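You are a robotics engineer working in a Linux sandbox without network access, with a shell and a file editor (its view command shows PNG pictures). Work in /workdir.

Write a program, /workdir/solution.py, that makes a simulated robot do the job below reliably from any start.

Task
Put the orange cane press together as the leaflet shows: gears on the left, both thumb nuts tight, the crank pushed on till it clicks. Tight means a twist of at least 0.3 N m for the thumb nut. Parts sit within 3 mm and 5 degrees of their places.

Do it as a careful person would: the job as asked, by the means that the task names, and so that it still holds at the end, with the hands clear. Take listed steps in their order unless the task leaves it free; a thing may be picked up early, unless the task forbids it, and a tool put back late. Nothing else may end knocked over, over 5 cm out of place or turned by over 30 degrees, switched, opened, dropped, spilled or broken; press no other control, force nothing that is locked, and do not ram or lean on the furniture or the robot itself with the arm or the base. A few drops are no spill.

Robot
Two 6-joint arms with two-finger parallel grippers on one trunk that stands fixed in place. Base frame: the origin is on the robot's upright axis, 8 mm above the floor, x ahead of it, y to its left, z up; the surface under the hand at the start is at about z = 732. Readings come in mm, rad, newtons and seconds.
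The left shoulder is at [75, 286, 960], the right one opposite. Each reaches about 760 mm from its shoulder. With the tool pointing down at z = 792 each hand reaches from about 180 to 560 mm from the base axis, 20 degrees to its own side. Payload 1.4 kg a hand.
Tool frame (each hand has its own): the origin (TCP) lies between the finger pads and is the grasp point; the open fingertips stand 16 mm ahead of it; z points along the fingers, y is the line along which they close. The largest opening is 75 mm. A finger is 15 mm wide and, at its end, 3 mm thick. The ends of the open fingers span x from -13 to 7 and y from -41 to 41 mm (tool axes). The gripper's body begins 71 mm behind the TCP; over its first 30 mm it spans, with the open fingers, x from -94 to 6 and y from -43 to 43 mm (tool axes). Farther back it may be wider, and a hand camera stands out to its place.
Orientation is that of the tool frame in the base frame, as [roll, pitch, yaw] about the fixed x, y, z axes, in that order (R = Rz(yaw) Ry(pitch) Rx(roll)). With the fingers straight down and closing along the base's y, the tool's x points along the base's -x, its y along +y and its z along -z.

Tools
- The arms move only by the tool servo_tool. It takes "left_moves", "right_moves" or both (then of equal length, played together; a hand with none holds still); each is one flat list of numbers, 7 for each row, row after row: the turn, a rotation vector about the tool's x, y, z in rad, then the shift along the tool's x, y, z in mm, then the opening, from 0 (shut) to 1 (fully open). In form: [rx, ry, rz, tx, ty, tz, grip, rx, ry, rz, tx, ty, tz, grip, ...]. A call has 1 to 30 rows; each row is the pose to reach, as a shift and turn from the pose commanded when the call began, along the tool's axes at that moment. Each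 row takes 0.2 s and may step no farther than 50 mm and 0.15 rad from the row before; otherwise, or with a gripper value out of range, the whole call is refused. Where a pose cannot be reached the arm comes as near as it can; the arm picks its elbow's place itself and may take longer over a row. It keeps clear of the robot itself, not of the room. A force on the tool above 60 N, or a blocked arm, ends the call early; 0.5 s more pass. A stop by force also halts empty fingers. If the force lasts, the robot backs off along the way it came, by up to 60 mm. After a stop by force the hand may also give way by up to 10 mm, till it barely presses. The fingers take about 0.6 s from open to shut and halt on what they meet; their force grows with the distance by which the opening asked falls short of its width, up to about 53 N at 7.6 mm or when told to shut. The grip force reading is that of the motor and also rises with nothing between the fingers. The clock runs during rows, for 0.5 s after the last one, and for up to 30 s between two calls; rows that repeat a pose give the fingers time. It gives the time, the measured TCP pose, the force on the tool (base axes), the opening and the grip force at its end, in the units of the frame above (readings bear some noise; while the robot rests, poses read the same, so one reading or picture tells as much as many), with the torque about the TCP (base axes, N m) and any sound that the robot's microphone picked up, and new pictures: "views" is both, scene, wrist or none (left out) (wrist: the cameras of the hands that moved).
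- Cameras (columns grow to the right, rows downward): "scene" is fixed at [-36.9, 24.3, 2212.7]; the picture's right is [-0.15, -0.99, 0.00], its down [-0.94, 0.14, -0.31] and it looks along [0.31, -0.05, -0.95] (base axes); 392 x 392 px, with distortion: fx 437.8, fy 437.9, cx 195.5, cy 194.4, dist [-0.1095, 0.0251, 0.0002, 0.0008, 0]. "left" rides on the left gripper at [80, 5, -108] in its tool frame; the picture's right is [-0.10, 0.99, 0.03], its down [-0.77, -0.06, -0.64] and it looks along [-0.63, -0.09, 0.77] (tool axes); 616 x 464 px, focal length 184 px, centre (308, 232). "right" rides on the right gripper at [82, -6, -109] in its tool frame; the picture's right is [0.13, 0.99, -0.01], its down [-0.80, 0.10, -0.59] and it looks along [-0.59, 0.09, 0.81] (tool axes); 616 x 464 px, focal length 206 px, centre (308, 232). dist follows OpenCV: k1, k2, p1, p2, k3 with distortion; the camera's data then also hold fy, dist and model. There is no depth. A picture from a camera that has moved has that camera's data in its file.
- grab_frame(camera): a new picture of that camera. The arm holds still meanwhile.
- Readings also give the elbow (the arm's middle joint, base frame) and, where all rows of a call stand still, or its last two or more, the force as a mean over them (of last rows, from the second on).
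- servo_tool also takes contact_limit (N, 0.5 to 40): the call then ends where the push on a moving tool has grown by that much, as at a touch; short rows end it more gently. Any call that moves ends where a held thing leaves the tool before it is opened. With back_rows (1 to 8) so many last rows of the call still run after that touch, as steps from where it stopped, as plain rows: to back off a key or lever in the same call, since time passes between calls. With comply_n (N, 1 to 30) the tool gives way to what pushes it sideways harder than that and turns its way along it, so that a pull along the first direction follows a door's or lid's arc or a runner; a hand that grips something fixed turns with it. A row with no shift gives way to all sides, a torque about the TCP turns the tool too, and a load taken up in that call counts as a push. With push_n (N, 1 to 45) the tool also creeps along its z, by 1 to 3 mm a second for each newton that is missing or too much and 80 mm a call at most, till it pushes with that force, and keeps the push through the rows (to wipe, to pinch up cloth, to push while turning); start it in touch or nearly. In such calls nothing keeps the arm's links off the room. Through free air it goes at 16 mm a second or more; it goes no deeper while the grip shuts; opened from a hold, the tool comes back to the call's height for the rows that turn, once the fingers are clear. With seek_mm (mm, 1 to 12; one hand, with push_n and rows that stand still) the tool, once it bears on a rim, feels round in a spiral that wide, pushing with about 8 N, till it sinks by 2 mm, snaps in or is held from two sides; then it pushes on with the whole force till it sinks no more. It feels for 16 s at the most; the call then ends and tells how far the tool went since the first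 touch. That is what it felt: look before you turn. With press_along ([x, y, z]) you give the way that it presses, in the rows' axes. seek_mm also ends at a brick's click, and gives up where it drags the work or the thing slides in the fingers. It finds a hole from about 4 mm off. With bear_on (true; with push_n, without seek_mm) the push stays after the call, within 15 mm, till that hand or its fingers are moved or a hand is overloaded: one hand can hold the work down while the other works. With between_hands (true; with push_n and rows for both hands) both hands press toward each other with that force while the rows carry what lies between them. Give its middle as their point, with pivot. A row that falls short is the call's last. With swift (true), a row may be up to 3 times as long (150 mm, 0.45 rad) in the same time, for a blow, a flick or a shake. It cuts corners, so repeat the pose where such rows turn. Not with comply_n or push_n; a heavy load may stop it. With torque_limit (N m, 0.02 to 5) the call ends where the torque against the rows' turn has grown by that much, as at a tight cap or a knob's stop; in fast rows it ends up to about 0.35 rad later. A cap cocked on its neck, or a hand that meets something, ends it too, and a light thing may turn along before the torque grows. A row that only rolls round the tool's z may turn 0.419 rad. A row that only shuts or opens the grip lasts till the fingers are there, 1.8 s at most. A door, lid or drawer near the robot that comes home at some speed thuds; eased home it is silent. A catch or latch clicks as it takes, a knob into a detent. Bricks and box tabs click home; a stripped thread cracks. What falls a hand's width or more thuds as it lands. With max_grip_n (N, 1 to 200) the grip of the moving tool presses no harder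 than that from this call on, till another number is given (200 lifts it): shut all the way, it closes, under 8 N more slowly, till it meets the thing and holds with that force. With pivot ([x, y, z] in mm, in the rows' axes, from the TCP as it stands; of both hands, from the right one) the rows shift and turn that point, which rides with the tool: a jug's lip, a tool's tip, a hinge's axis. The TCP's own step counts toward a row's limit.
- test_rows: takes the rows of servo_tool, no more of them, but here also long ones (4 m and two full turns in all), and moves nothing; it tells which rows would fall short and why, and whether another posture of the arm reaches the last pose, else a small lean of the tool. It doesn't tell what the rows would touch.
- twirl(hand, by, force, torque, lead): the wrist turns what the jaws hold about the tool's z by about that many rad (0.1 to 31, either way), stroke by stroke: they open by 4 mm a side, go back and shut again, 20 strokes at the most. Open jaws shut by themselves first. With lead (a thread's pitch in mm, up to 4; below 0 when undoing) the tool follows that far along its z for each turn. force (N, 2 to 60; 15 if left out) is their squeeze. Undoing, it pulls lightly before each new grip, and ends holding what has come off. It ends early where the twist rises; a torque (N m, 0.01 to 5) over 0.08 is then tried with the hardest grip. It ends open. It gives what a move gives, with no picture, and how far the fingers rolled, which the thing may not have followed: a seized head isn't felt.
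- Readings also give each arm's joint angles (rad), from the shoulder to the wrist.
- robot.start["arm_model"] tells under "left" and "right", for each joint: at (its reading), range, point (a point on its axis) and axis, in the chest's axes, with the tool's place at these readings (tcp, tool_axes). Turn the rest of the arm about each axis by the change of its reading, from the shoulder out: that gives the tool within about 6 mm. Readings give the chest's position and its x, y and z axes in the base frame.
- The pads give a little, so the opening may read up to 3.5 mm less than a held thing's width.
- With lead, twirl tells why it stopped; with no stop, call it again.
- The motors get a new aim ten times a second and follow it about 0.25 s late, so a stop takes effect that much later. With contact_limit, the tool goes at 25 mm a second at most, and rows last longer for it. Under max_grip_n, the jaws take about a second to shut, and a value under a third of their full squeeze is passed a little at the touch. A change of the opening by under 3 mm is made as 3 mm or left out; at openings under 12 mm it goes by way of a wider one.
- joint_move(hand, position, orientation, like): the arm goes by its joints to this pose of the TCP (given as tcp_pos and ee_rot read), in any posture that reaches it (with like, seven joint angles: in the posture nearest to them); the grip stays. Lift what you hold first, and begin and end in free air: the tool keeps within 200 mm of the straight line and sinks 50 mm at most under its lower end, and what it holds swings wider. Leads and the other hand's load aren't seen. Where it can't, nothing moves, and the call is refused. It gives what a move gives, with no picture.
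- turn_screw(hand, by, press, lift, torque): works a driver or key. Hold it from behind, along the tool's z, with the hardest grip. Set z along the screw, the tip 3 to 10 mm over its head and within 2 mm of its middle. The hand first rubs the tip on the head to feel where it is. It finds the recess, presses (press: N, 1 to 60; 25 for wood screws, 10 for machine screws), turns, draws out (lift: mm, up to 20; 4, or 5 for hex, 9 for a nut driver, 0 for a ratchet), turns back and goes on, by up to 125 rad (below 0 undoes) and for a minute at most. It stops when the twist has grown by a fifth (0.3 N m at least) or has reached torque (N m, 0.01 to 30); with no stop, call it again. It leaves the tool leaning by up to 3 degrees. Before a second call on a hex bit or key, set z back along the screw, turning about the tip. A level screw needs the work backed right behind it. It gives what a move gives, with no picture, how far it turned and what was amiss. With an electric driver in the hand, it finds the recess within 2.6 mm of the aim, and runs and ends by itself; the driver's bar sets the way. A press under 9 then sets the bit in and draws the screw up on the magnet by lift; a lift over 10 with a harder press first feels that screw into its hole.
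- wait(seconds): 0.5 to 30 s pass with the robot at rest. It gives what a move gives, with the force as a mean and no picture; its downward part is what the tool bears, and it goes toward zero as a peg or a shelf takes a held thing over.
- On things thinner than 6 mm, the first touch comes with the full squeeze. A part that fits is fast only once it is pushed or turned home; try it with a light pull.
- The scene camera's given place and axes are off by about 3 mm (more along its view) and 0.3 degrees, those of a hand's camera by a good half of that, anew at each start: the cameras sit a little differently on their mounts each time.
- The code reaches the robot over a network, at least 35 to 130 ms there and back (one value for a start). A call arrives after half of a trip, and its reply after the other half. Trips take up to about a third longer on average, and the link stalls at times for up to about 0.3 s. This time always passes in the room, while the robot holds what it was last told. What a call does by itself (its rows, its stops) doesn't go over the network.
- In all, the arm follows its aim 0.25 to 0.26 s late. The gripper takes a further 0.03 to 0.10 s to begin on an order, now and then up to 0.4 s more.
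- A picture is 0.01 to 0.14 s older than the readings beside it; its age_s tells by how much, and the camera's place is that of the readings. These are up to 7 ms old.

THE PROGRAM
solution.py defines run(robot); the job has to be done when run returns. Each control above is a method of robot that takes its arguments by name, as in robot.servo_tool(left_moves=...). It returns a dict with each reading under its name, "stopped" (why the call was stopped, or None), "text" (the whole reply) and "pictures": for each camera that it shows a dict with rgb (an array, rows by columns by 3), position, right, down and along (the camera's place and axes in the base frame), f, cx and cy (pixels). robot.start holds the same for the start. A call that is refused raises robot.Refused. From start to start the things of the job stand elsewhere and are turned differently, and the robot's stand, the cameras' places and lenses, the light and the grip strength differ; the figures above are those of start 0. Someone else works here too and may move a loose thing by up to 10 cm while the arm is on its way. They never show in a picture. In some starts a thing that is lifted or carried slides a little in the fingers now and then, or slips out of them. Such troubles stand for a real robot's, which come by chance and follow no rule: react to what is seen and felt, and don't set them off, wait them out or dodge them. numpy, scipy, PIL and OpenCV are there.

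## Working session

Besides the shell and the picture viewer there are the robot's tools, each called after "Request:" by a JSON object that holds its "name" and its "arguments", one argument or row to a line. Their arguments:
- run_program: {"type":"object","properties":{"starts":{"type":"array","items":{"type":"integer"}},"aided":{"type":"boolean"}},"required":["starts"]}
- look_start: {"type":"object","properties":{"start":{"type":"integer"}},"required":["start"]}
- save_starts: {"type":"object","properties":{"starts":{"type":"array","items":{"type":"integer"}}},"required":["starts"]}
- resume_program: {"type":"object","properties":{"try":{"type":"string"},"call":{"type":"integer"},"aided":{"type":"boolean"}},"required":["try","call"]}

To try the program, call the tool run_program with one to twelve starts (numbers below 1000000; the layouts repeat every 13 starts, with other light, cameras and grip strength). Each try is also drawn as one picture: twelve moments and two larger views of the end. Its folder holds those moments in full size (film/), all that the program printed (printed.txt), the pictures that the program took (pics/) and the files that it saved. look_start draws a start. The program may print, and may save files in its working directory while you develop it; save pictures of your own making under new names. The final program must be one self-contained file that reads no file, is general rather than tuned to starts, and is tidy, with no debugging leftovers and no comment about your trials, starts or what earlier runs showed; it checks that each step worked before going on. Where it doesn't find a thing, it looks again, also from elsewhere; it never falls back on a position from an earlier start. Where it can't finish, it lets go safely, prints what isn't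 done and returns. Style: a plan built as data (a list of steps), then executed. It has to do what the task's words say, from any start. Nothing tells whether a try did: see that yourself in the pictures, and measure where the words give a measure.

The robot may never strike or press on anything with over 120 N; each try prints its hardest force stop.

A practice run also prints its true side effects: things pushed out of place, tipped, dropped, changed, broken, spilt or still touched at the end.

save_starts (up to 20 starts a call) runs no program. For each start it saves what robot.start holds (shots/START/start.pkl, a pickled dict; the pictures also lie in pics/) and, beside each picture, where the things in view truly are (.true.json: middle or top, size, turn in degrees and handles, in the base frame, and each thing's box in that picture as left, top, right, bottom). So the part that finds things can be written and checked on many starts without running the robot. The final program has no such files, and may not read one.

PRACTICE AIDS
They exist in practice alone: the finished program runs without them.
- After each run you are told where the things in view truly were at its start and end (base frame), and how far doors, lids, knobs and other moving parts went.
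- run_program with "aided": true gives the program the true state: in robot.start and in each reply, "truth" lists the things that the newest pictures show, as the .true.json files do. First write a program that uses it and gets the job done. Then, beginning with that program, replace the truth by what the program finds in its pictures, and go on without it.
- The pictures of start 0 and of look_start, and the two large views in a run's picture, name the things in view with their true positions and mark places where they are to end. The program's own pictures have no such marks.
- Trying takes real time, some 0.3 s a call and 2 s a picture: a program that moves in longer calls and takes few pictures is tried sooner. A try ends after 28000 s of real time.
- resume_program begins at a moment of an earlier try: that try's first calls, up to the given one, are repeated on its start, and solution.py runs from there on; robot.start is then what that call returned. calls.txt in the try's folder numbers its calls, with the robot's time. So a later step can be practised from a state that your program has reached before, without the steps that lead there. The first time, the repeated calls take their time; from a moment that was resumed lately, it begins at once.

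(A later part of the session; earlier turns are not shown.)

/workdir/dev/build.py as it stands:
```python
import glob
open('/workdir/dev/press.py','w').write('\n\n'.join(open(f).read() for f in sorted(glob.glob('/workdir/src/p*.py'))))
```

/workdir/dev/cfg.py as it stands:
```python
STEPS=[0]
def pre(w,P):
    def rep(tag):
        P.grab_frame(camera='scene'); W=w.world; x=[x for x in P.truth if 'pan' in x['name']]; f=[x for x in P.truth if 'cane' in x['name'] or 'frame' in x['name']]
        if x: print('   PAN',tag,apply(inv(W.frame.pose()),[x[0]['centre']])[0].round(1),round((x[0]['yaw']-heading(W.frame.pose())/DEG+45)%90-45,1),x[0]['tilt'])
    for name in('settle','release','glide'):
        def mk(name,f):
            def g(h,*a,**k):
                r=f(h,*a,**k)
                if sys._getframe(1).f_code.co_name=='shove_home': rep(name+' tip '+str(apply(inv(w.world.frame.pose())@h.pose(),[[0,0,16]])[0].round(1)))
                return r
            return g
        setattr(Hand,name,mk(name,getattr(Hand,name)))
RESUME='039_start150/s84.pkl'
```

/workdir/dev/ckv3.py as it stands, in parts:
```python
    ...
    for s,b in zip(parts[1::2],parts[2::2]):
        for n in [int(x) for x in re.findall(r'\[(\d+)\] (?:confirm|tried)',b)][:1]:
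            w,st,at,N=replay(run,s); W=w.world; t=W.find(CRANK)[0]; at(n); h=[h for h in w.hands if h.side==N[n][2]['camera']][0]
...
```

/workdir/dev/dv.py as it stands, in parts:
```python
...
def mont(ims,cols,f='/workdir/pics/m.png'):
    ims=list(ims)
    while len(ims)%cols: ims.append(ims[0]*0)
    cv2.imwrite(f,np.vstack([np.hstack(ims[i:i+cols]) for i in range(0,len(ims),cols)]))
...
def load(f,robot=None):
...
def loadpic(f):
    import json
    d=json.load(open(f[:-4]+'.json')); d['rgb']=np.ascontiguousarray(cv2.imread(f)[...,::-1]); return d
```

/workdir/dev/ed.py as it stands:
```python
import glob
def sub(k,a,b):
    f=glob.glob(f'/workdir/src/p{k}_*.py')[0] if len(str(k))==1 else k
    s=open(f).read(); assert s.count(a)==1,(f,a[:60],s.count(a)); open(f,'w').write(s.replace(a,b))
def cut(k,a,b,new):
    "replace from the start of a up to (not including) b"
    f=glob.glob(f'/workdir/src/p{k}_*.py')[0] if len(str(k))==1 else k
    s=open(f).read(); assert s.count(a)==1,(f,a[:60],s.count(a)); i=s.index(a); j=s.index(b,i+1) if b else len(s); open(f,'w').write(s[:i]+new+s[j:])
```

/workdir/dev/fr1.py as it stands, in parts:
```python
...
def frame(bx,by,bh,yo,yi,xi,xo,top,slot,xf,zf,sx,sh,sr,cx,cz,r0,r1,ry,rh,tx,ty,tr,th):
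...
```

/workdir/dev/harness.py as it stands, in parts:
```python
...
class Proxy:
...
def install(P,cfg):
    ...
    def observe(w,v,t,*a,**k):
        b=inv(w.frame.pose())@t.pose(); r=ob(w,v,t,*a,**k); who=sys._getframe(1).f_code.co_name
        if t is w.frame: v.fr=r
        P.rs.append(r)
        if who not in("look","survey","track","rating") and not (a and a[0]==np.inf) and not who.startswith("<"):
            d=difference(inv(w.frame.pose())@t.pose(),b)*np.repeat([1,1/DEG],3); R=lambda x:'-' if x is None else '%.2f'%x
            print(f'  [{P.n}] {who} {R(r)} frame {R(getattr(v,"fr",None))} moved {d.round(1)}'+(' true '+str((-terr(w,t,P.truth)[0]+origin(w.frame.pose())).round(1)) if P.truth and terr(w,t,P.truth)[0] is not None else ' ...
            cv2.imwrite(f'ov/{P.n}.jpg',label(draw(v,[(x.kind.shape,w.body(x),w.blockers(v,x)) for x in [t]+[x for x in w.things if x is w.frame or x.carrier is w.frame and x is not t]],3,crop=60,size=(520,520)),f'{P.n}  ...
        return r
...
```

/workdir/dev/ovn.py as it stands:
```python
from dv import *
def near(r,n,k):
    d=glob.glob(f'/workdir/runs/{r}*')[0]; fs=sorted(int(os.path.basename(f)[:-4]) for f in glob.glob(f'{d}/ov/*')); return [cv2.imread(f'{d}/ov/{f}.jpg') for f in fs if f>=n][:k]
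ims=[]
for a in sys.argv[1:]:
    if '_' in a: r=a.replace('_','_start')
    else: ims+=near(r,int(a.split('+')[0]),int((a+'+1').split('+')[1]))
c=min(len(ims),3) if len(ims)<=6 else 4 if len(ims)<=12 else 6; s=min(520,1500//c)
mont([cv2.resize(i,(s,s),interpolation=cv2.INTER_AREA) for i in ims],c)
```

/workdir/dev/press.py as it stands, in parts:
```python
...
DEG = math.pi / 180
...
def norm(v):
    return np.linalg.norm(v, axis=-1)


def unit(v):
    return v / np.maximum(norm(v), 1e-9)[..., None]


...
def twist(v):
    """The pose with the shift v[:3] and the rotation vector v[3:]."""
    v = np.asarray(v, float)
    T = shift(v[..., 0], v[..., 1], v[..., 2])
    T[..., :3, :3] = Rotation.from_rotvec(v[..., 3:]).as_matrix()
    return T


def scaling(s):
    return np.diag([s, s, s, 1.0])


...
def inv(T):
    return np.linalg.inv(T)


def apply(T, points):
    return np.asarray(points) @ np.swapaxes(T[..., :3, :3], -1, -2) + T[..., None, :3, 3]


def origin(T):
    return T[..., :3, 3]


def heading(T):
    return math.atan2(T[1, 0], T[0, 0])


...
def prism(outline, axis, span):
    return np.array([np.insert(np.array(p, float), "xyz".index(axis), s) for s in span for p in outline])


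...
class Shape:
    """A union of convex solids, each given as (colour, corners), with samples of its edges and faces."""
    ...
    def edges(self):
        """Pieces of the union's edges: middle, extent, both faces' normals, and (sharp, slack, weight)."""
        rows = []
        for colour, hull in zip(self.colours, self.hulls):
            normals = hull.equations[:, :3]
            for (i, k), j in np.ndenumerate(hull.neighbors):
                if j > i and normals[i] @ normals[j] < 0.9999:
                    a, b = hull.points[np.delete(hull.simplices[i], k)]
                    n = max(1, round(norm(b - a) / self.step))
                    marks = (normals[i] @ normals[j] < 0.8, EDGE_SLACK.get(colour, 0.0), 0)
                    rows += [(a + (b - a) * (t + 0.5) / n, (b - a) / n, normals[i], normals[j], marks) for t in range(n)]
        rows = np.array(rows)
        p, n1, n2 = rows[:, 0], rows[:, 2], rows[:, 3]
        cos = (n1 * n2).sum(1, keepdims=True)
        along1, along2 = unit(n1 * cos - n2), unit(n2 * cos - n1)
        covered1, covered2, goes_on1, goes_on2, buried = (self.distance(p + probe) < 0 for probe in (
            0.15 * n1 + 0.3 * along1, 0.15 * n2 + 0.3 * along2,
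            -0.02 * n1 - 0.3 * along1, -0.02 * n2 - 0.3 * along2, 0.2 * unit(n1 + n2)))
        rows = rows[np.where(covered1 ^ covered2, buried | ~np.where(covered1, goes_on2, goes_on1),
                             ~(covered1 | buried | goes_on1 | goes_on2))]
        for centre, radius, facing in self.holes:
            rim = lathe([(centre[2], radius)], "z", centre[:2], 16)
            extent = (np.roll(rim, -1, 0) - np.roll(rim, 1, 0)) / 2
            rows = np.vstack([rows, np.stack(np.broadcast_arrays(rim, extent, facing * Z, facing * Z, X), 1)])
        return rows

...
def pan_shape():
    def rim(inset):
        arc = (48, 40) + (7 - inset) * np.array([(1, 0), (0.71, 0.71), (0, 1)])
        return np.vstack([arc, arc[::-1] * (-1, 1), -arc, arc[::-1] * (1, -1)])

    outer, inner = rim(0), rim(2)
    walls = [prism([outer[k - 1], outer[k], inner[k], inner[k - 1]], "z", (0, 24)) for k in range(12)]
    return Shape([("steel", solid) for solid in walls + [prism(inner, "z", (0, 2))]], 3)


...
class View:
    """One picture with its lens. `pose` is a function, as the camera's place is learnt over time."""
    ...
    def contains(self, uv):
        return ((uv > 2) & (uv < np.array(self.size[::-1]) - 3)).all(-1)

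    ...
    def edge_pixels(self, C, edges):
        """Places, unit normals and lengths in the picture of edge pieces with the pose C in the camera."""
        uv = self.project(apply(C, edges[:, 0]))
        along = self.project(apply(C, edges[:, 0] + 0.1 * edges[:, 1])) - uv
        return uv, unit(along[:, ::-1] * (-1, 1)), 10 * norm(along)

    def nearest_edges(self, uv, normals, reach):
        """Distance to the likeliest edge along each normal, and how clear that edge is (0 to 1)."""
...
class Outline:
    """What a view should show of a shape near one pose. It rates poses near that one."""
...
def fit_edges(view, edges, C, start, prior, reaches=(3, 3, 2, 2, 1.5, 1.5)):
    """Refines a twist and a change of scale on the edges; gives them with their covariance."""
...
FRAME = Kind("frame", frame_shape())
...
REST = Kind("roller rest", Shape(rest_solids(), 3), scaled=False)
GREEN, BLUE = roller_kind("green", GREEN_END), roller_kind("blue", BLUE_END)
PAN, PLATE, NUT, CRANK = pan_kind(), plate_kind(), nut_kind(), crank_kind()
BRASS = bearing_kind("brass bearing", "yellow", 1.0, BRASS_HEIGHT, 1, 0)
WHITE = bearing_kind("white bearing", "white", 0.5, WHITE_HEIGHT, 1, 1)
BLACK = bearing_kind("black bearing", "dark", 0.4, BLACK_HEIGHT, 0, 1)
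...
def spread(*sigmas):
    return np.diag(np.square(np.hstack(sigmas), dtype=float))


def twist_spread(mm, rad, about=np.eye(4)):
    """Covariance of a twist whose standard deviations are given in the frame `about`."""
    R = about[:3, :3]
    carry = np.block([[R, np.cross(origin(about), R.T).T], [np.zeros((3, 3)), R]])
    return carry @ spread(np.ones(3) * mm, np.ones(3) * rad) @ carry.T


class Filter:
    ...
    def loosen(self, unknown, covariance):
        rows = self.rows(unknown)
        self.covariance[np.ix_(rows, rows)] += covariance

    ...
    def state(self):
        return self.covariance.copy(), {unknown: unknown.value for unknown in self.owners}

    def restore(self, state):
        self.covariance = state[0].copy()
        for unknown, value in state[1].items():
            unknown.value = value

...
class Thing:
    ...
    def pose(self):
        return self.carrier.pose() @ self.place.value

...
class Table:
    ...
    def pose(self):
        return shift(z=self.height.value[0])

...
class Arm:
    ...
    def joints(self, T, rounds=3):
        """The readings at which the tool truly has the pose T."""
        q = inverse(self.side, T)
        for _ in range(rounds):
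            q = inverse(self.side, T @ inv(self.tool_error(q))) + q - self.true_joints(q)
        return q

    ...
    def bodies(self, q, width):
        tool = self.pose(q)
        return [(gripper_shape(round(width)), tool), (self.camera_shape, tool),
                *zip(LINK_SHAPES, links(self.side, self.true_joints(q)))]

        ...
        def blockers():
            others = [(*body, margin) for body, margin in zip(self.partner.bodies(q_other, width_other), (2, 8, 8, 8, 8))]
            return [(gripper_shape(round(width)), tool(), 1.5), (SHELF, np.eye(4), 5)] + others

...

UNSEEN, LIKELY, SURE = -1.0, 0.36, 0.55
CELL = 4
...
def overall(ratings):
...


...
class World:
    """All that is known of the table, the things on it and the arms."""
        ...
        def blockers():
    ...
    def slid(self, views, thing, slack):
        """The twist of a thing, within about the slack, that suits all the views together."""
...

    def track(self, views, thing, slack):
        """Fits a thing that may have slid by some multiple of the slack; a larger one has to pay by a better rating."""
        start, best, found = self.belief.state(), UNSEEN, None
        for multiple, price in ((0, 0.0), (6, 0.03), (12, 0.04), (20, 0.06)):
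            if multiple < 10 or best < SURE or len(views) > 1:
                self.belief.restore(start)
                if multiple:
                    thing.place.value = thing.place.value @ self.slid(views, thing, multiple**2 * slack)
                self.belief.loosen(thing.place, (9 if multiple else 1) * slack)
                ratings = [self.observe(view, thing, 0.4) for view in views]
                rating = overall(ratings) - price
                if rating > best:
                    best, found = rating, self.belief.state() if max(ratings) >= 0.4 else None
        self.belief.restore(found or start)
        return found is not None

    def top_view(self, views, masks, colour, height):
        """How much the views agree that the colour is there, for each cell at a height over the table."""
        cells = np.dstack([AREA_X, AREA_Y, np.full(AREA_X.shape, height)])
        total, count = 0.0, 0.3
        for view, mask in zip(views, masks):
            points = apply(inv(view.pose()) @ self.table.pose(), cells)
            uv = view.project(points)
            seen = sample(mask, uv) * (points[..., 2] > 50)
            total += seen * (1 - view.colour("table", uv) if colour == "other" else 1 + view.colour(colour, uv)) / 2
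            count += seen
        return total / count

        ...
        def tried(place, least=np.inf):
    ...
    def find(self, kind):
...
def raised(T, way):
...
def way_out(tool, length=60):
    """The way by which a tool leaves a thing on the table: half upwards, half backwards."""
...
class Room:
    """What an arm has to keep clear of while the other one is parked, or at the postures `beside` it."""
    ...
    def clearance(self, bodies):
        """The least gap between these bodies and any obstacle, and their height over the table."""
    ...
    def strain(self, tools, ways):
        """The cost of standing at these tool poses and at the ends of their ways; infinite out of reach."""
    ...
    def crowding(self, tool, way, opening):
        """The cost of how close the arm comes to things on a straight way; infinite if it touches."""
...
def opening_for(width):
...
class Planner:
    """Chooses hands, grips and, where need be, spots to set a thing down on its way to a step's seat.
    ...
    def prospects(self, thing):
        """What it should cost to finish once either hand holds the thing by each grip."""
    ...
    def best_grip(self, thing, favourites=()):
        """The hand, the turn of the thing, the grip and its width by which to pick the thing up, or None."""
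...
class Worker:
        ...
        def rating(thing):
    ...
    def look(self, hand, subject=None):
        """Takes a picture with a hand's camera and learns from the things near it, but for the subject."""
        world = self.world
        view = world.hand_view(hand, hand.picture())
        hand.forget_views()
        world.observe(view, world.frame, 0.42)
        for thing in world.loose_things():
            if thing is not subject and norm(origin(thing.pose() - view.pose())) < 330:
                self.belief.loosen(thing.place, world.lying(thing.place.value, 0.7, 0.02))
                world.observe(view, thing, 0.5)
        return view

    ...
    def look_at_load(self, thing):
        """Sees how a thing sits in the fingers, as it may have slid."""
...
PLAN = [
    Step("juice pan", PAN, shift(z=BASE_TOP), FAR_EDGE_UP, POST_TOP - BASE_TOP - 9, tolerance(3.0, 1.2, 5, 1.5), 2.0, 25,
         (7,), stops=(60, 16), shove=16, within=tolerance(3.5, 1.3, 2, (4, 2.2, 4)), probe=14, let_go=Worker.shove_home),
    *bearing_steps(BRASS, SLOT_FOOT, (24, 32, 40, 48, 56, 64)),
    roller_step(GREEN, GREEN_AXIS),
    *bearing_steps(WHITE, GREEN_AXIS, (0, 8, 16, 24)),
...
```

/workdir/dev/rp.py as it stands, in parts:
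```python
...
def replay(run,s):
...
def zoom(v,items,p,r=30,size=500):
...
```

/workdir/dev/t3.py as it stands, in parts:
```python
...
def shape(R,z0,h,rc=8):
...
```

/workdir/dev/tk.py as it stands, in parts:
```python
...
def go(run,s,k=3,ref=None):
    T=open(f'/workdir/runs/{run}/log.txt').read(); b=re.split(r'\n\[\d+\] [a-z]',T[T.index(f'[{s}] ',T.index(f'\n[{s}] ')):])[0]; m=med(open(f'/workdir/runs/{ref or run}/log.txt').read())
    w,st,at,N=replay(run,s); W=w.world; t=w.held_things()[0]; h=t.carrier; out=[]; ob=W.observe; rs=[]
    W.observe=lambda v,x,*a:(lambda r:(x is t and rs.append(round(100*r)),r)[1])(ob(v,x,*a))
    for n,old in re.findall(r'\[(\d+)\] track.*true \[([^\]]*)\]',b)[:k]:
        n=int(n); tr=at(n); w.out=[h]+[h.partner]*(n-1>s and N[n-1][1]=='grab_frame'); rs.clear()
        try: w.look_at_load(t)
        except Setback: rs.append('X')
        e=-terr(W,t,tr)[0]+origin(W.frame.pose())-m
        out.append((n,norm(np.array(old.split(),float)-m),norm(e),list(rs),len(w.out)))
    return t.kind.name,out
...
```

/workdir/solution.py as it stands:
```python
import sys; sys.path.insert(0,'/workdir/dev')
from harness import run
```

```bash
cd /workdir/dev && python3 ovn.py 036_133 538+2 641+2 663+2 038_152 43+2 033_142 358+2 036_135 849+2; ./lg 036_start133 | grep -E "^ \[(52[0-9]|53[0-9])\]" | cut -c1-150
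```

```text
 [524] tried 0.80 frame 0.53 moved [0.8 -0.2 -1.2 -0.1 0.8 0.1] true [467.4 -93.5 739]
 [527] confirm 0.76 frame 0.63 moved [2.2 2.1 0.1 0 0.3 -1] true [460.4 -91.7 737.2]
 [532] track 63 63 fr 49 moved [0.6 -0.2 -0.4 -0.1 0.3 0.4] true [458.9 -92.6 736.4] tilt 4.1/4
 [536] track 51 65 52 65 fr 77 11 moved [0.7 0.4 0.3 -0.3 0.1 0.1] true [473.4 -94.5 731.4] tilt 1.6/2
 [539] track 56 62 49 25 fr 78 17 moved [-0.6 0.2 -1.1 0.2 0.4 0.2] true [472.7 -94.6 732.2] tilt 0.6/1
```

View /workdir/pics/m.png

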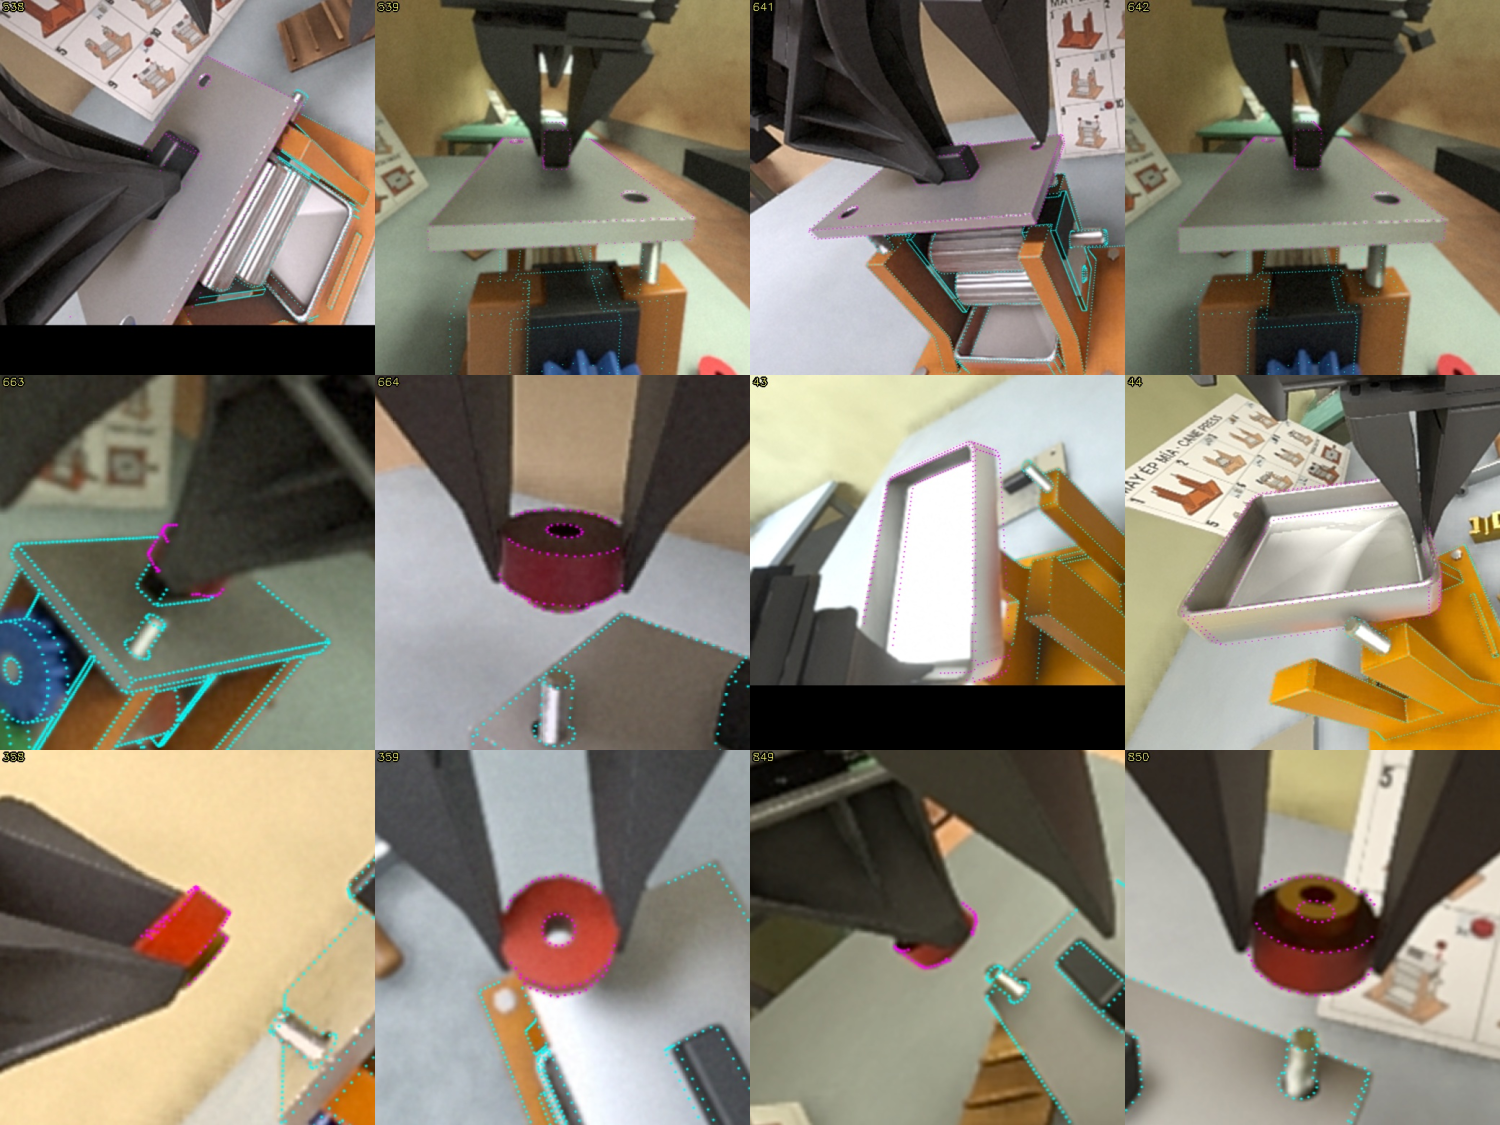

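```bash
cd /workdir/dev && cat > e1.py <<'E'
from ed import *
cut(6,'''    def track(self''','''    def top_view''','''    def best_fit(self, views, thing, allow, always=0):
        """Fits a thing after allowing for multiples of some error; a larger one has to pay by a better rating.

        Those over `always` are tried only in doubt. Tells whether any fit was good.
        """
        start, best, found = self.belief.state(), -np.inf, None
        for multiple, price in ((0, 0.0), (8, 0.035), (18, 0.07)):
            if multiple <= always or UNSEEN < best < SURE:
                self.belief.restore(start)
                allow(multiple)
                ratings = [self.observe(view, thing, FAIR + price) for view in views]
                if overall(ratings) - price > best:
                    best, found = overall(ratings) - price, self.belief.state() if max(ratings) >= FAIR + price else None
        self.belief.restore(found or start)
        return found is not None

    def track(self, views, thing, slack):
        """Fits a thing that may have slid."""
        def allow(multiple):
            if multiple:
                thing.place.value = thing.place.value @ self.slid(views, thing, multiple**2 * slack)
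            self.belief.loosen(thing.place, (9 if multiple else 1) * slack)

        return self.best_fit(views, thing, allow, 8)

    def take_bearings(self, view, arm):
        """Learns where an arm is from how its camera sees the frame."""
        self.best_fit([view], self.frame, lambda multiple: self.belief.loosen(arm.offsets, spread([0.06 * DEG * multiple] * 6)))

''')
sub(6,"UNSEEN, LIKELY, SURE = -1.0, 0.36, 0.55","UNSEEN, LIKELY, FAIR, SURE = -1.0, 0.36, 0.4, 0.55")
sub(9,"world.observe(view, world.frame, 0.42)","world.take_bearings(view, hand)")
sub('/workdir/dev/harness.py','("look","survey","track","rating")','("look","survey","best_fit","rating")')
sub('/workdir/dev/harness.py',"if t is w.frame: v.fr=r","""if t is w.frame:
            if r>getattr(v,'fr',9)+.035 and r>.43: print(f'  [{P.n}] REFRAME {v.fr:.2f} -> {r:.2f}')
            v.fr=max(r,getattr(v,'fr',-1))""")
sub('/workdir/dev/tk.py',"(x is t and rs.append(round(100*r)),r)","(rs.append(round(100*r) if x is t else 'f%d'%(100*r)) if x in(t,W.frame) else 0,r)")
E
python3 e1.py; python3 build.py; python3 tk.py | head -16
cat > pv.py <<'E'
"collect views of the pan"
from rp import *
import re
out=[]
for d in sorted(glob.glob('/workdir/runs/03[89]_*')):
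    run=d[-12:]; T=open(f'{d}/log.txt').read().split('] left brass')[0]; parts=re.split(r'\n\[(\d+)\] juice pan t=[^\n]*',T)
    for s,b in zip(parts[1::2],parts[2::2]):
        ns=[int(x) for x in re.findall(r'\[(\d+)\] track',b)][:3]
        w,st,at,N=replay(run,s); W=w.world; t=W.find(PAN)[0]; h=t.carrier
        for n in ns:
            at(n); w.out=[h]+[h.partner]*(N[n-1][1]=='grab_frame' and n-1>int(s)); V=[]; tr=World.track
            W.track=lambda views,*a:(V.extend(views),tr(W,views,*a))[1]
            w.look_at_load(t)
        if not ns:
            n=[int(x) for x in re.findall(r'\[(\d+)\] (?:confirm|tried)',b)][0]
            at(n); h=[h for h in w.hands if h.side==N[n][2]['camera']][0]
            V=[w.look(h,t)]; w.belief.loosen(t.place,twist_spread(2,.04)); r=W.observe(V[0],t)
        for k,v in enumerate(V): out.append((f'{d}/raw/{n+1-len(V)+k}.png',inv(v.pose())@t.pose(),W.scale,W.blockers(v,t),len(V)+k))
pickle.dump(out,open('pv.pkl','wb')); print(len(out))
ims=[]
for p,C,s,bl,k in out[:12:2]:
    v=View(loadpic(p),lambda:np.eye(4),[],None); c=apply(C,[[0,0,10]])[0]; ims.append(zoom(v,[],c,85*190/c[2],500))
mont(ims,3)
E
python3 pv.py
```

```text
036_start133 531 top plate 3
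    532 7.1 -> 5.9 f47 f54 f54 63 63
    536 9.1 -> 8.9 f72 f15 f23 f33 52 65 53 65
    539 8.1 -> 8.1 f74 f14 f41 f46 56 62 56 62
036_start133 623 top plate 3
    625 9.7 -> 9.8 f73 f10 f34 f38 49 61 50 60
    630 9.3 -> 8.6 f74 f11 f43 f44 36 61 44 60 44 61
    633 4.1 -> 0.7 f74 f8 f46 f49 70 59 71 59
036_start133 659 thumb nut 2
    660 5.5 -> 5.4 f70 77 78
    664 3.7 -> 3.6 f61 f61 32 73 32 73 27 73
    667 4.4 -> 3.2 f62 f63 34 76 37 75
040_start150 108 juice pan 3
    109 8.8 -> 7.7 f73 60 59
    113 9.1 -> 1.4 f65 f73 32 53 48 50 49 51
    116 8.7 -> 0.7 f65 f72 48 49 50 48 51 48
52
```

View /workdir/pics/m.png

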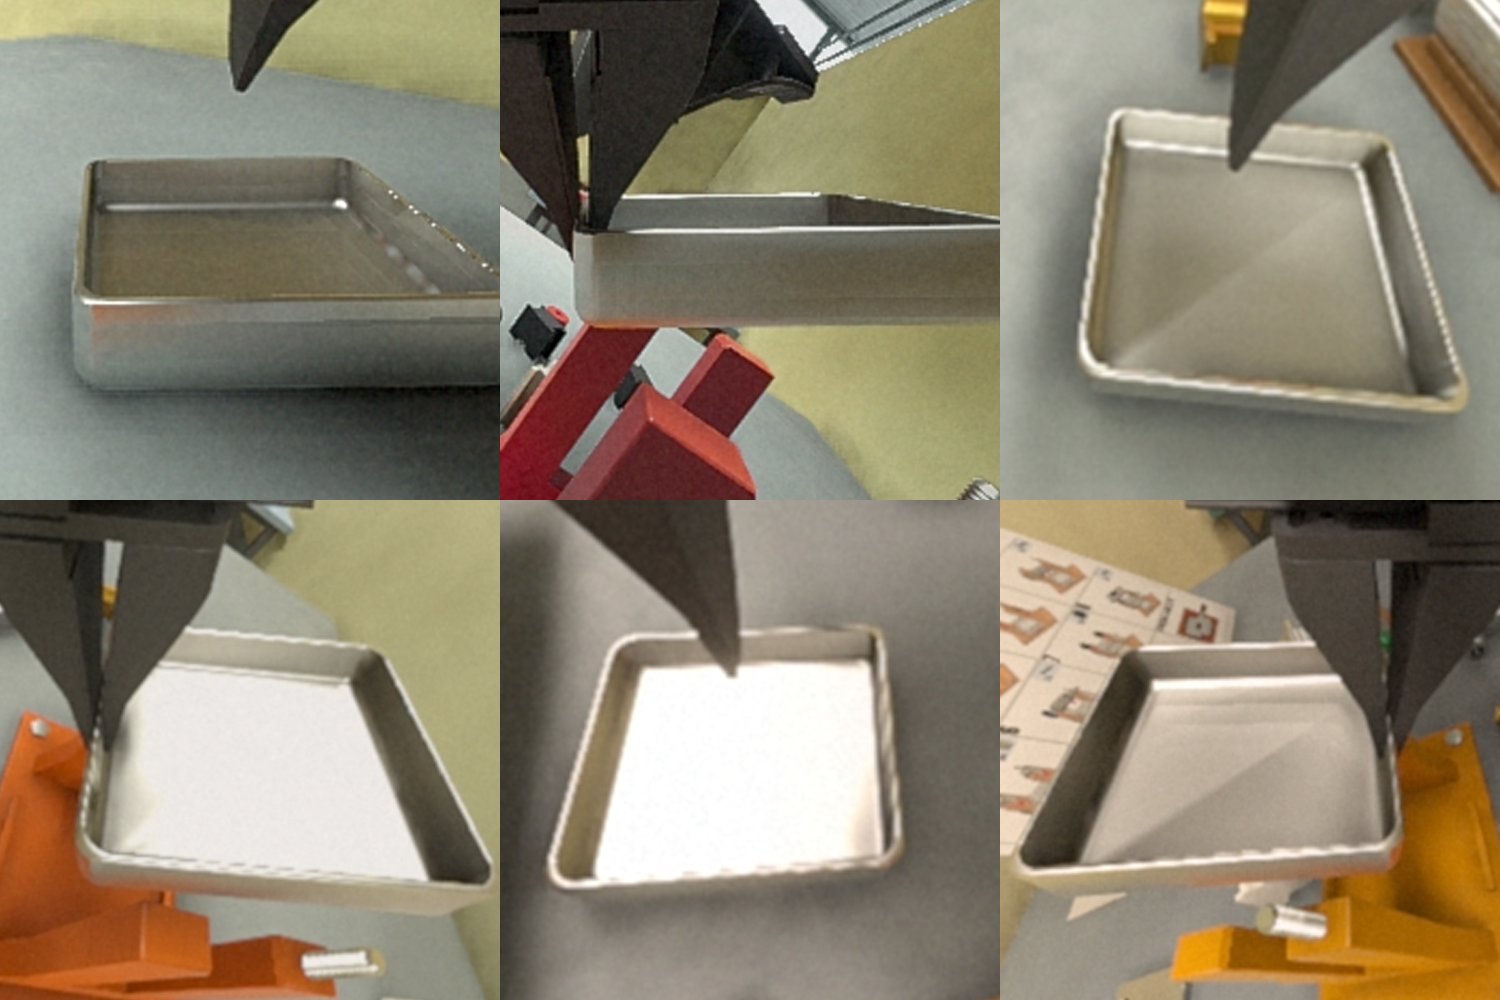

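```bash
cd /workdir/dev && python3 - <<'E'
from ed import *
sub(6,"thing, FAIR + price) for","thing, FAIR) for")
sub(6,">= FAIR + price else",">= FAIR else")
E
python3 build.py; cat > pf.py <<'E'
from rp import *
D=[[View(loadpic(p),lambda:np.eye(4),[],None),C,s,bl,o] for p,C,s,bl,o in pickle.load(open('pv.pkl','rb'))]
P=dict(b=47.,H=24.,t=2.,r=7.,f=3.,z0=.5)
def make(b,H,t,r,f,z0,a=55):
    def rim(inset):
        arc = (a-r, b-r) + (r - inset) * np.array([(1, 0), (0.71, 0.71), (0, 1)])
        return np.vstack([arc, arc[::-1] * (-1, 1), -arc, arc[::-1] * (1, -1)])
    outer, inner = rim(0), rim(t)
    walls = [prism([outer[k - 1], outer[k], inner[k], inner[k - 1]], "z", (z0, H)) for k in range(12)]
    sh=Shape([("steel", solid) for solid in walls + [prism(inner, "z", (z0, f))]], 3)
    if FILT: e=sh.edges; sh.__dict__['edges']=e[np.abs(unit(e[:,1])[:,2])<.5]
    return sh
def cost(P,keep=False):
    sh=make(**P); tot=[]
    for d in D:
        v,C,s,bl,o=d; E=Outline(v,sh,C@scaling(s),bl,900).edges*np.array([s]*2+[1]*3)[:,None]
        if len(E)<20: continue
        ch,_=fit_edges(v,E,C,np.zeros(7),spread([3]*3,[.05]*3,1e-4),(3,2,1.5,1.5)); C2=C@twist(ch[:6])
        if keep: d[1]=C2
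        uv,n,l=v.edge_pixels(C2,E); off,cl=v.nearest_edges(uv,n,2); wt=l*E[:,4,2]*v.contains(uv)
        tot.append((wt*cl/(1+off**2/.5)).sum()/wt.sum())
    return np.mean(tot)
FILT=0; print(cost({**P,'f':2,'z0':0})); FILT=1; print(cost({**P,'f':2,'z0':0}))
print(cost(P,True),cost(P,True)); print([round(cost({**P,'f':f}),3) for f in (1.5,2,3,4,5,6)])
for sweep,h in enumerate((.8,.6,.4,.4)):
    for k in P:
        if k=='H': continue
        hh=h*(2 if k in('r',) else 1)
        c=[cost({**P,k:P[k]+d*hh},d==0) for d in(0,-1,1)]; cur=c[1]-2*c[0]+c[2]
        P[k]+=hh*(np.clip((c[1]-c[2])/2/cur,-1,1) if cur<0 else np.sign(c[2]-c[1]))
    print(round(c[0],4),{k:round(float(v),1) for k,v in P.items()},flush=True)
E
timeout 560 python3 pf.py
```

```text
0.542124247760544
0.5983465567609052
0.5985822952085543 0.6055653489699524
[np.float64(0.603), np.float64(0.611), np.float64(0.612), np.float64(0.6), np.float64(0.58), np.float64(0.575)]
0.6162 {'b': 46.6, 'H': 24.0, 't': 2.0, 'r': 6.8, 'f': 2.9, 'z0': 1.2}
0.6232 {'b': 46.4, 'H': 24.0, 't': 1.9, 'r': 6.9, 'f': 2.7, 'z0': 1.5}
0.6253 {'b': 46.4, 'H': 24.0, 't': 1.9, 'r': 7.7, 'f': 2.7, 'z0': 1.9}
0.6266 {'b': 46.6, 'H': 24.0, 't': 1.9, 'r': 7.6, 'f': 2.7, 'z0': 1.7}
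```

```bash
cd /workdir/dev && cat > ec.py <<'E'
from dv import *
print([(k.name[:5],len(k.shape.edges),int((np.abs(unit(k.shape.edges[:,1])[:,2])>.9).sum())) for k in (FRAME,REST,GREEN,PAN,PLATE,NUT,CRANK,BRASS,WHITE,BLACK)])
E
python3 ec.py; python3 - <<'E'
from ed import *
sub(2,"-0.02 * n1 - 0.3 * along1, -0.02 * n2 - 0.3 * along2","-0.33 * n1 - 0.3 * along1, -0.33 * n2 - 0.3 * along2")
sub(2,"arc = (48, 40) + (7 - inset)","arc = (48, 39.6) + (7 - inset)")
sub(2,'"z", (0, 24)) for k','"z", (1.5, 24)) for k')
sub(2,'prism(inner, "z", (0, 2))','prism(inner, "z", (1.5, 2.7))')
E
python3 build.py; python3 ec.py; python3 tk.py | grep -A3 pan
```

```text
[('frame', 1908, 864), ('rolle', 796, 60), ('green', 1284, 90), ('juice', 712, 192), ('top p', 464, 40), ('thumb', 272, 96), ('crank', 1554, 236), ('brass', 464, 180), ('white', 728, 372), ('black', 560, 276)]
[('frame', 1696, 672), ('rolle', 796, 60), ('green', 96, 30), ('juice', 512, 0), ('top p', 464, 40), ('thumb', 176, 0), ('crank', 351, 204), ('brass', 464, 180), ('white', 728, 372), ('black', 560, 276)]
040_start150 108 juice pan 3
    109 8.8 -> 4.1 f74 70 70
    113 9.1 -> 1.3 f66 f73 55 59 59 48
    116 8.7 -> 0.6 f65 f72 56 57 57 52
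038_start152 36 juice pan 3
    37 3.2 -> 4.1 f67 65 65
    41 3.7 -> 2.2 f63 f69 48 64 60 53
    44 2.7 -> 1.7 f60 f73 47 62 53 52 54 53
--
038_start150 36 juice pan 3
    37 5.8 -> 2.2 f72 72 73
    41 1.5 -> 1.0 f74 f71 75 65 75 60
    44 1.3 -> 1.7 f74 f68 77 67 77 70
036_start141 93 juice pan 3
    94 5.4 -> 1.8 f62 45 59
    98 3.5 -> 1.7 f72 f62 64 64 64 59
    101 2.8 -> 1.5 f71 f65 60 63 61 62
```

```bash
cd /workdir/dev && python3 - <<'E'
from ed import *
sub(2,"-0.33 * n1 - 0.3 * along1, -0.33 * n2 - 0.3 * along2","-depth * n1 - 0.3 * along1, -depth * n2 - 0.3 * along2")
sub(2,"along1, along2 = unit(n1 * cos - n2), unit(n2 * cos - n1)","along1, along2, depth = unit(n1 * cos - n2), unit(n2 * cos - n1), np.where(cos < 0.5, 0.33, 0.02)")
E
python3 build.py; python3 ec.py; sed -n 1,30p ../src/p1*.py; : > cfg.py; cp press.py ../solution.py
```

```text
[('frame', 1908, 864), ('rolle', 796, 60), ('green', 1284, 90), ('juice', 512, 0), ('top p', 464, 40), ('thumb', 272, 96), ('crank', 1543, 228), ('brass', 464, 180), ('white', 728, 372), ('black', 560, 276)]
"""Puts the cane press together with two soft arms.

Every thing is a small solid model. One Kalman filter fits these models to the edges in the
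pictures and so learns where the things are and how far the arms' readings are off. A planner
picks hand and grip for each part, and the steps of PLAN (at the end) are carried out and checked.
Lengths are in mm and angles in rad. Poses are 4 x 4 matrices, single or stacked.
"""
import contextlib
import functools
import itertools
import math
import re
from dataclasses import dataclass

import cv2
import numpy as np
from scipy.sparse.csgraph import dijkstra
from scipy.spatial import ConvexHull
from scipy.spatial.transform import Rotation

cv2.setNumThreads(1)

# ------------------------------------------------------------------------------------- geometry

DEG = math.pi / 180
X, Y, Z = np.eye(3)


def norm(v):
    return np.linalg.norm(v, axis=-1)
```

```bash
cd /workdir && sed -n 1,12p runs/039_start150/calls.txt | cut -c1-300; ls runs/039_start150/pics | head; ls runs/039_start150/pics | wc -l; ls runs/039_start150/raw | wc -l;  ls runs/038_start152/pics | wc -l; ls runs/038_start152/raw | wc -l; df -h /workdir | tail -1; du -sh runs
```

```text
1 0.8 s joint_move
2 7.4 s servo_tool
3 8.2 s servo_tool
4 8.9 s joint_move
5 9.7 s joint_move
6 16.5 s servo_tool
7 18.1 s servo_tool
8 18.9 s joint_move
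9 18.9 s grab_frame
10 22.6 s servo_tool
11 22.7 s grab_frame
12 24.8 s servo_tool
000_left.json
000_left.png
000_right.json
000_right.png
000_scene.json
000_scene.png
011_scene.json
011_scene.png
013_left.json
013_left.png
62
56
716
710
/dev/vda        252G  7.1G   75G   9% /
5.2G	runs
```

Request:
{"name": "run_program", "arguments": {
  "starts": [160]
}}

```text
start 160: the program ran to its end; ended at 180 s after 79 calls; force stops 0; side effects: none; picture: runs/041_start160/film.png
truly, at the start (base frame, mm): juice pan middle [250.0, 247.0, 751.0], turned -103.0 degrees; brass bearing middle [562.0, 362.0, 750.0], turned -164.0 degrees; brass bearing middle [245.0, -30.0, 750.0], turned 150.0 degrees; white bearing middle [459.0, 44.0, 762.0], turned -64.0 degrees; black bearing middle [370.0, 389.0, 756.0], turned -112.0 degrees; black bearing middle [437.0, 242.0, 756.0], turned -43.0 degrees; green gear roller middle [361.0, -184.0, 771.0], turned -90.0 degrees; blue gear roller middle [432.0, -172.0, 771.0], turned -104.0 degrees; top plate middle [588.0, 159.0, 754.0], turned -86.0 degrees; thumb nut middle [233.0, 161.0, 748.0], turned -133.0 degrees; thumb nut middle [215.0, 37.0, 748.0], turned -88.0 degrees; press crank middle [226.0, -142.0, 751.0], turned -178.0 degrees; roller rest middle [396.0, -178.0, 749.0], turned -70.0 degrees; press leaflet middle [684.0, -200.0, 873.0], turned -85.0 degrees
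truly, at the end (base frame, mm): juice pan middle [354.0, 61.0, 762.0], turned 89.0 degrees; brass bearing middle [562.0, 362.0, 750.0], turned -164.0 degrees; brass bearing middle [245.0, -30.0, 750.0], turned 150.0 degrees; white bearing middle [459.0, 44.0, 762.0], turned -64.0 degrees; white bearing middle [475.0, 311.0, 762.0], turned 11.0 degrees; black bearing middle [370.0, 389.0, 756.0], turned -112.0 degrees; black bearing middle [437.0, 242.0, 756.0], turned -43.0 degrees; green gear roller middle [361.0, -184.0, 771.0], turned -90.0 degrees; blue gear roller middle [432.0, -172.0, 771.0], turned -104.0 degrees; top plate middle [588.0, 159.0, 754.0], turned -86.0 degrees; thumb nut middle [233.0, 161.0, 748.0], turned -133.0 degrees; thumb nut middle [215.0, 37.0, 748.0], turned -88.0 degrees; press crank middle [226.0, -142.0, 751.0], turned -178.0 degrees
left brass bearing: the brass bearing is out of reach
left brass bearing: the brass bearing is out of reach
left brass bearing: the brass bearing is out of reach
left brass bearing: the brass bearing is out of reach
left brass bearing: the brass bearing is out of reach
left brass bearing: the brass bearing is out of reach
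left brass bearing: the brass bearing is out of reach
left brass bearing: the brass bearing is out of reach
left brass bearing: the brass bearing is out of reach
left brass bearing: the brass bearing is out of reach
left brass bearing: the brass bearing is out of reach
left brass bearing: the brass bearing is out of reach
left brass bearing: the brass bearing is out of reach
left brass bearing: the brass bearing is out of reach
left brass bearing: the brass bearing is out of reach
left brass bearing: the brass bearing is out of reach
left brass bearing: the brass bearing is out of reach
left brass bearing: the brass bearing is out of reach
left brass bearing: the brass bearing is out of reach
left brass bearing: the brass bearing is out of reach
left brass bearing: the brass bearing is out of reach
left brass bearing: the brass bearing is out of reach
left brass bearing: the brass bearing is out of reach
left brass bearing: the brass bearing is out of reach
Not done: left brass bearing, right brass bearing, green gear roller, left white bearing, right white bearing, blue gear roller, left black bearing, right black bearing, top plate, left thumb nut, right thumb nut, crank
```

```bash
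cd /workdir/dev && cat > t147.py <<'E'
from dv import *
w,i,n=load('/workdir/runs/038_start147/s83.pkl')
W=w.world
for h in w.hands: h.tried.clear()
p=Planner(W,PLAN[i]); t=min(W.find(BRASS),key=lambda t:norm(origin(t.pose()-W.frame.pose()))); print(origin(t.pose()),heading(t.pose())/DEG)
held=p.prospects(t); tools=t.pose()@p.grips
for k,h in enumerate(w.hands):
    r=Room(W,h); s=r.strain(tools,way_out(tools))
    for g in np.flatnonzero(np.isfinite(s)):
        T=tools[g]; c=r.crowding(T,way_out(T),opening_for(p.widths[g]))
        if np.isfinite(c):
            cl=[[round(float(r.clearance([b])[0])) for b in h.bodies(h.joints(raised(T,a*way_out(T))),o)] for a,o in((0,opening_for(p.widths[g])),(1,opening_for(p.widths[g])),(1,75))]
            print(h.side,g,p.widths[g].round(),T[:3,2],s[g].round(1),round(c,1),held[k,g].round(1),cl)
print(p.best_grip(t))
E
python3 t147.py | cut -c1-170; sed -n 190,210p ../src/p2*.py
```

```text
[242.36 -30.72 742.01] 59.90119564883068
left 209 37.0 [-0.22  0.13 -0.97] 0.3 2.0 7.8 [[3, 10, 25, 25, 12], [6, 25, 25, 25, 25], [-3, 25, 25, 25, 25]]
None
def gripper_shape(opening):
    """Fingers and gripper body in the tool frame, at an opening in whole mm."""
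    solids = [box((-84, -4), 43, (-84, -69)), box((-92, 6), opening / 2 + 24, (-71, -58)),
              box((-94, -70), 16, (-104, -71)), lathe([(-84, 29), (-190, 29)], "z", (-44, 0), 12)]
    tip, neck, root = [(-3, 2, 16), (4, 2, 16)], [(6, 8, -12), (-26, 8, -12)], [(-50, 17, -36), (-50, 24, -58)]
    for side in (-1, 1):
        for piece in (tip + neck, neck + root + [(6, 24, -58)], root + [(-92, 24, -55), (-92, 24, -58)]):
            solids.append(np.array([(x, side * (opening / 2 + y), z) for x, thick, z in piece for y in (0, thick)]))
    return Shape([("dark", solid) for solid in solids], 7)


def dark_shape(step, *solids):
    return Shape([("dark", solid) for solid in solids], step)


LINK_SHAPES = (dark_shape(30, box(38, 42, (-35, 300))),
               dark_shape(25, box((-35, 60), 45, (-35, 90)), box((0, 275), 32, (28, 92))),
               dark_shape(15, box((-30, 105), 36, (-32, 40)), box((40, 108), 32, (40, 100))))
SHELF = dark_shape(50, box((-140, 178), 450, (804, 878)), lathe([(862, 45), (2000, 45)], "z", (-60, 0), 8))
```

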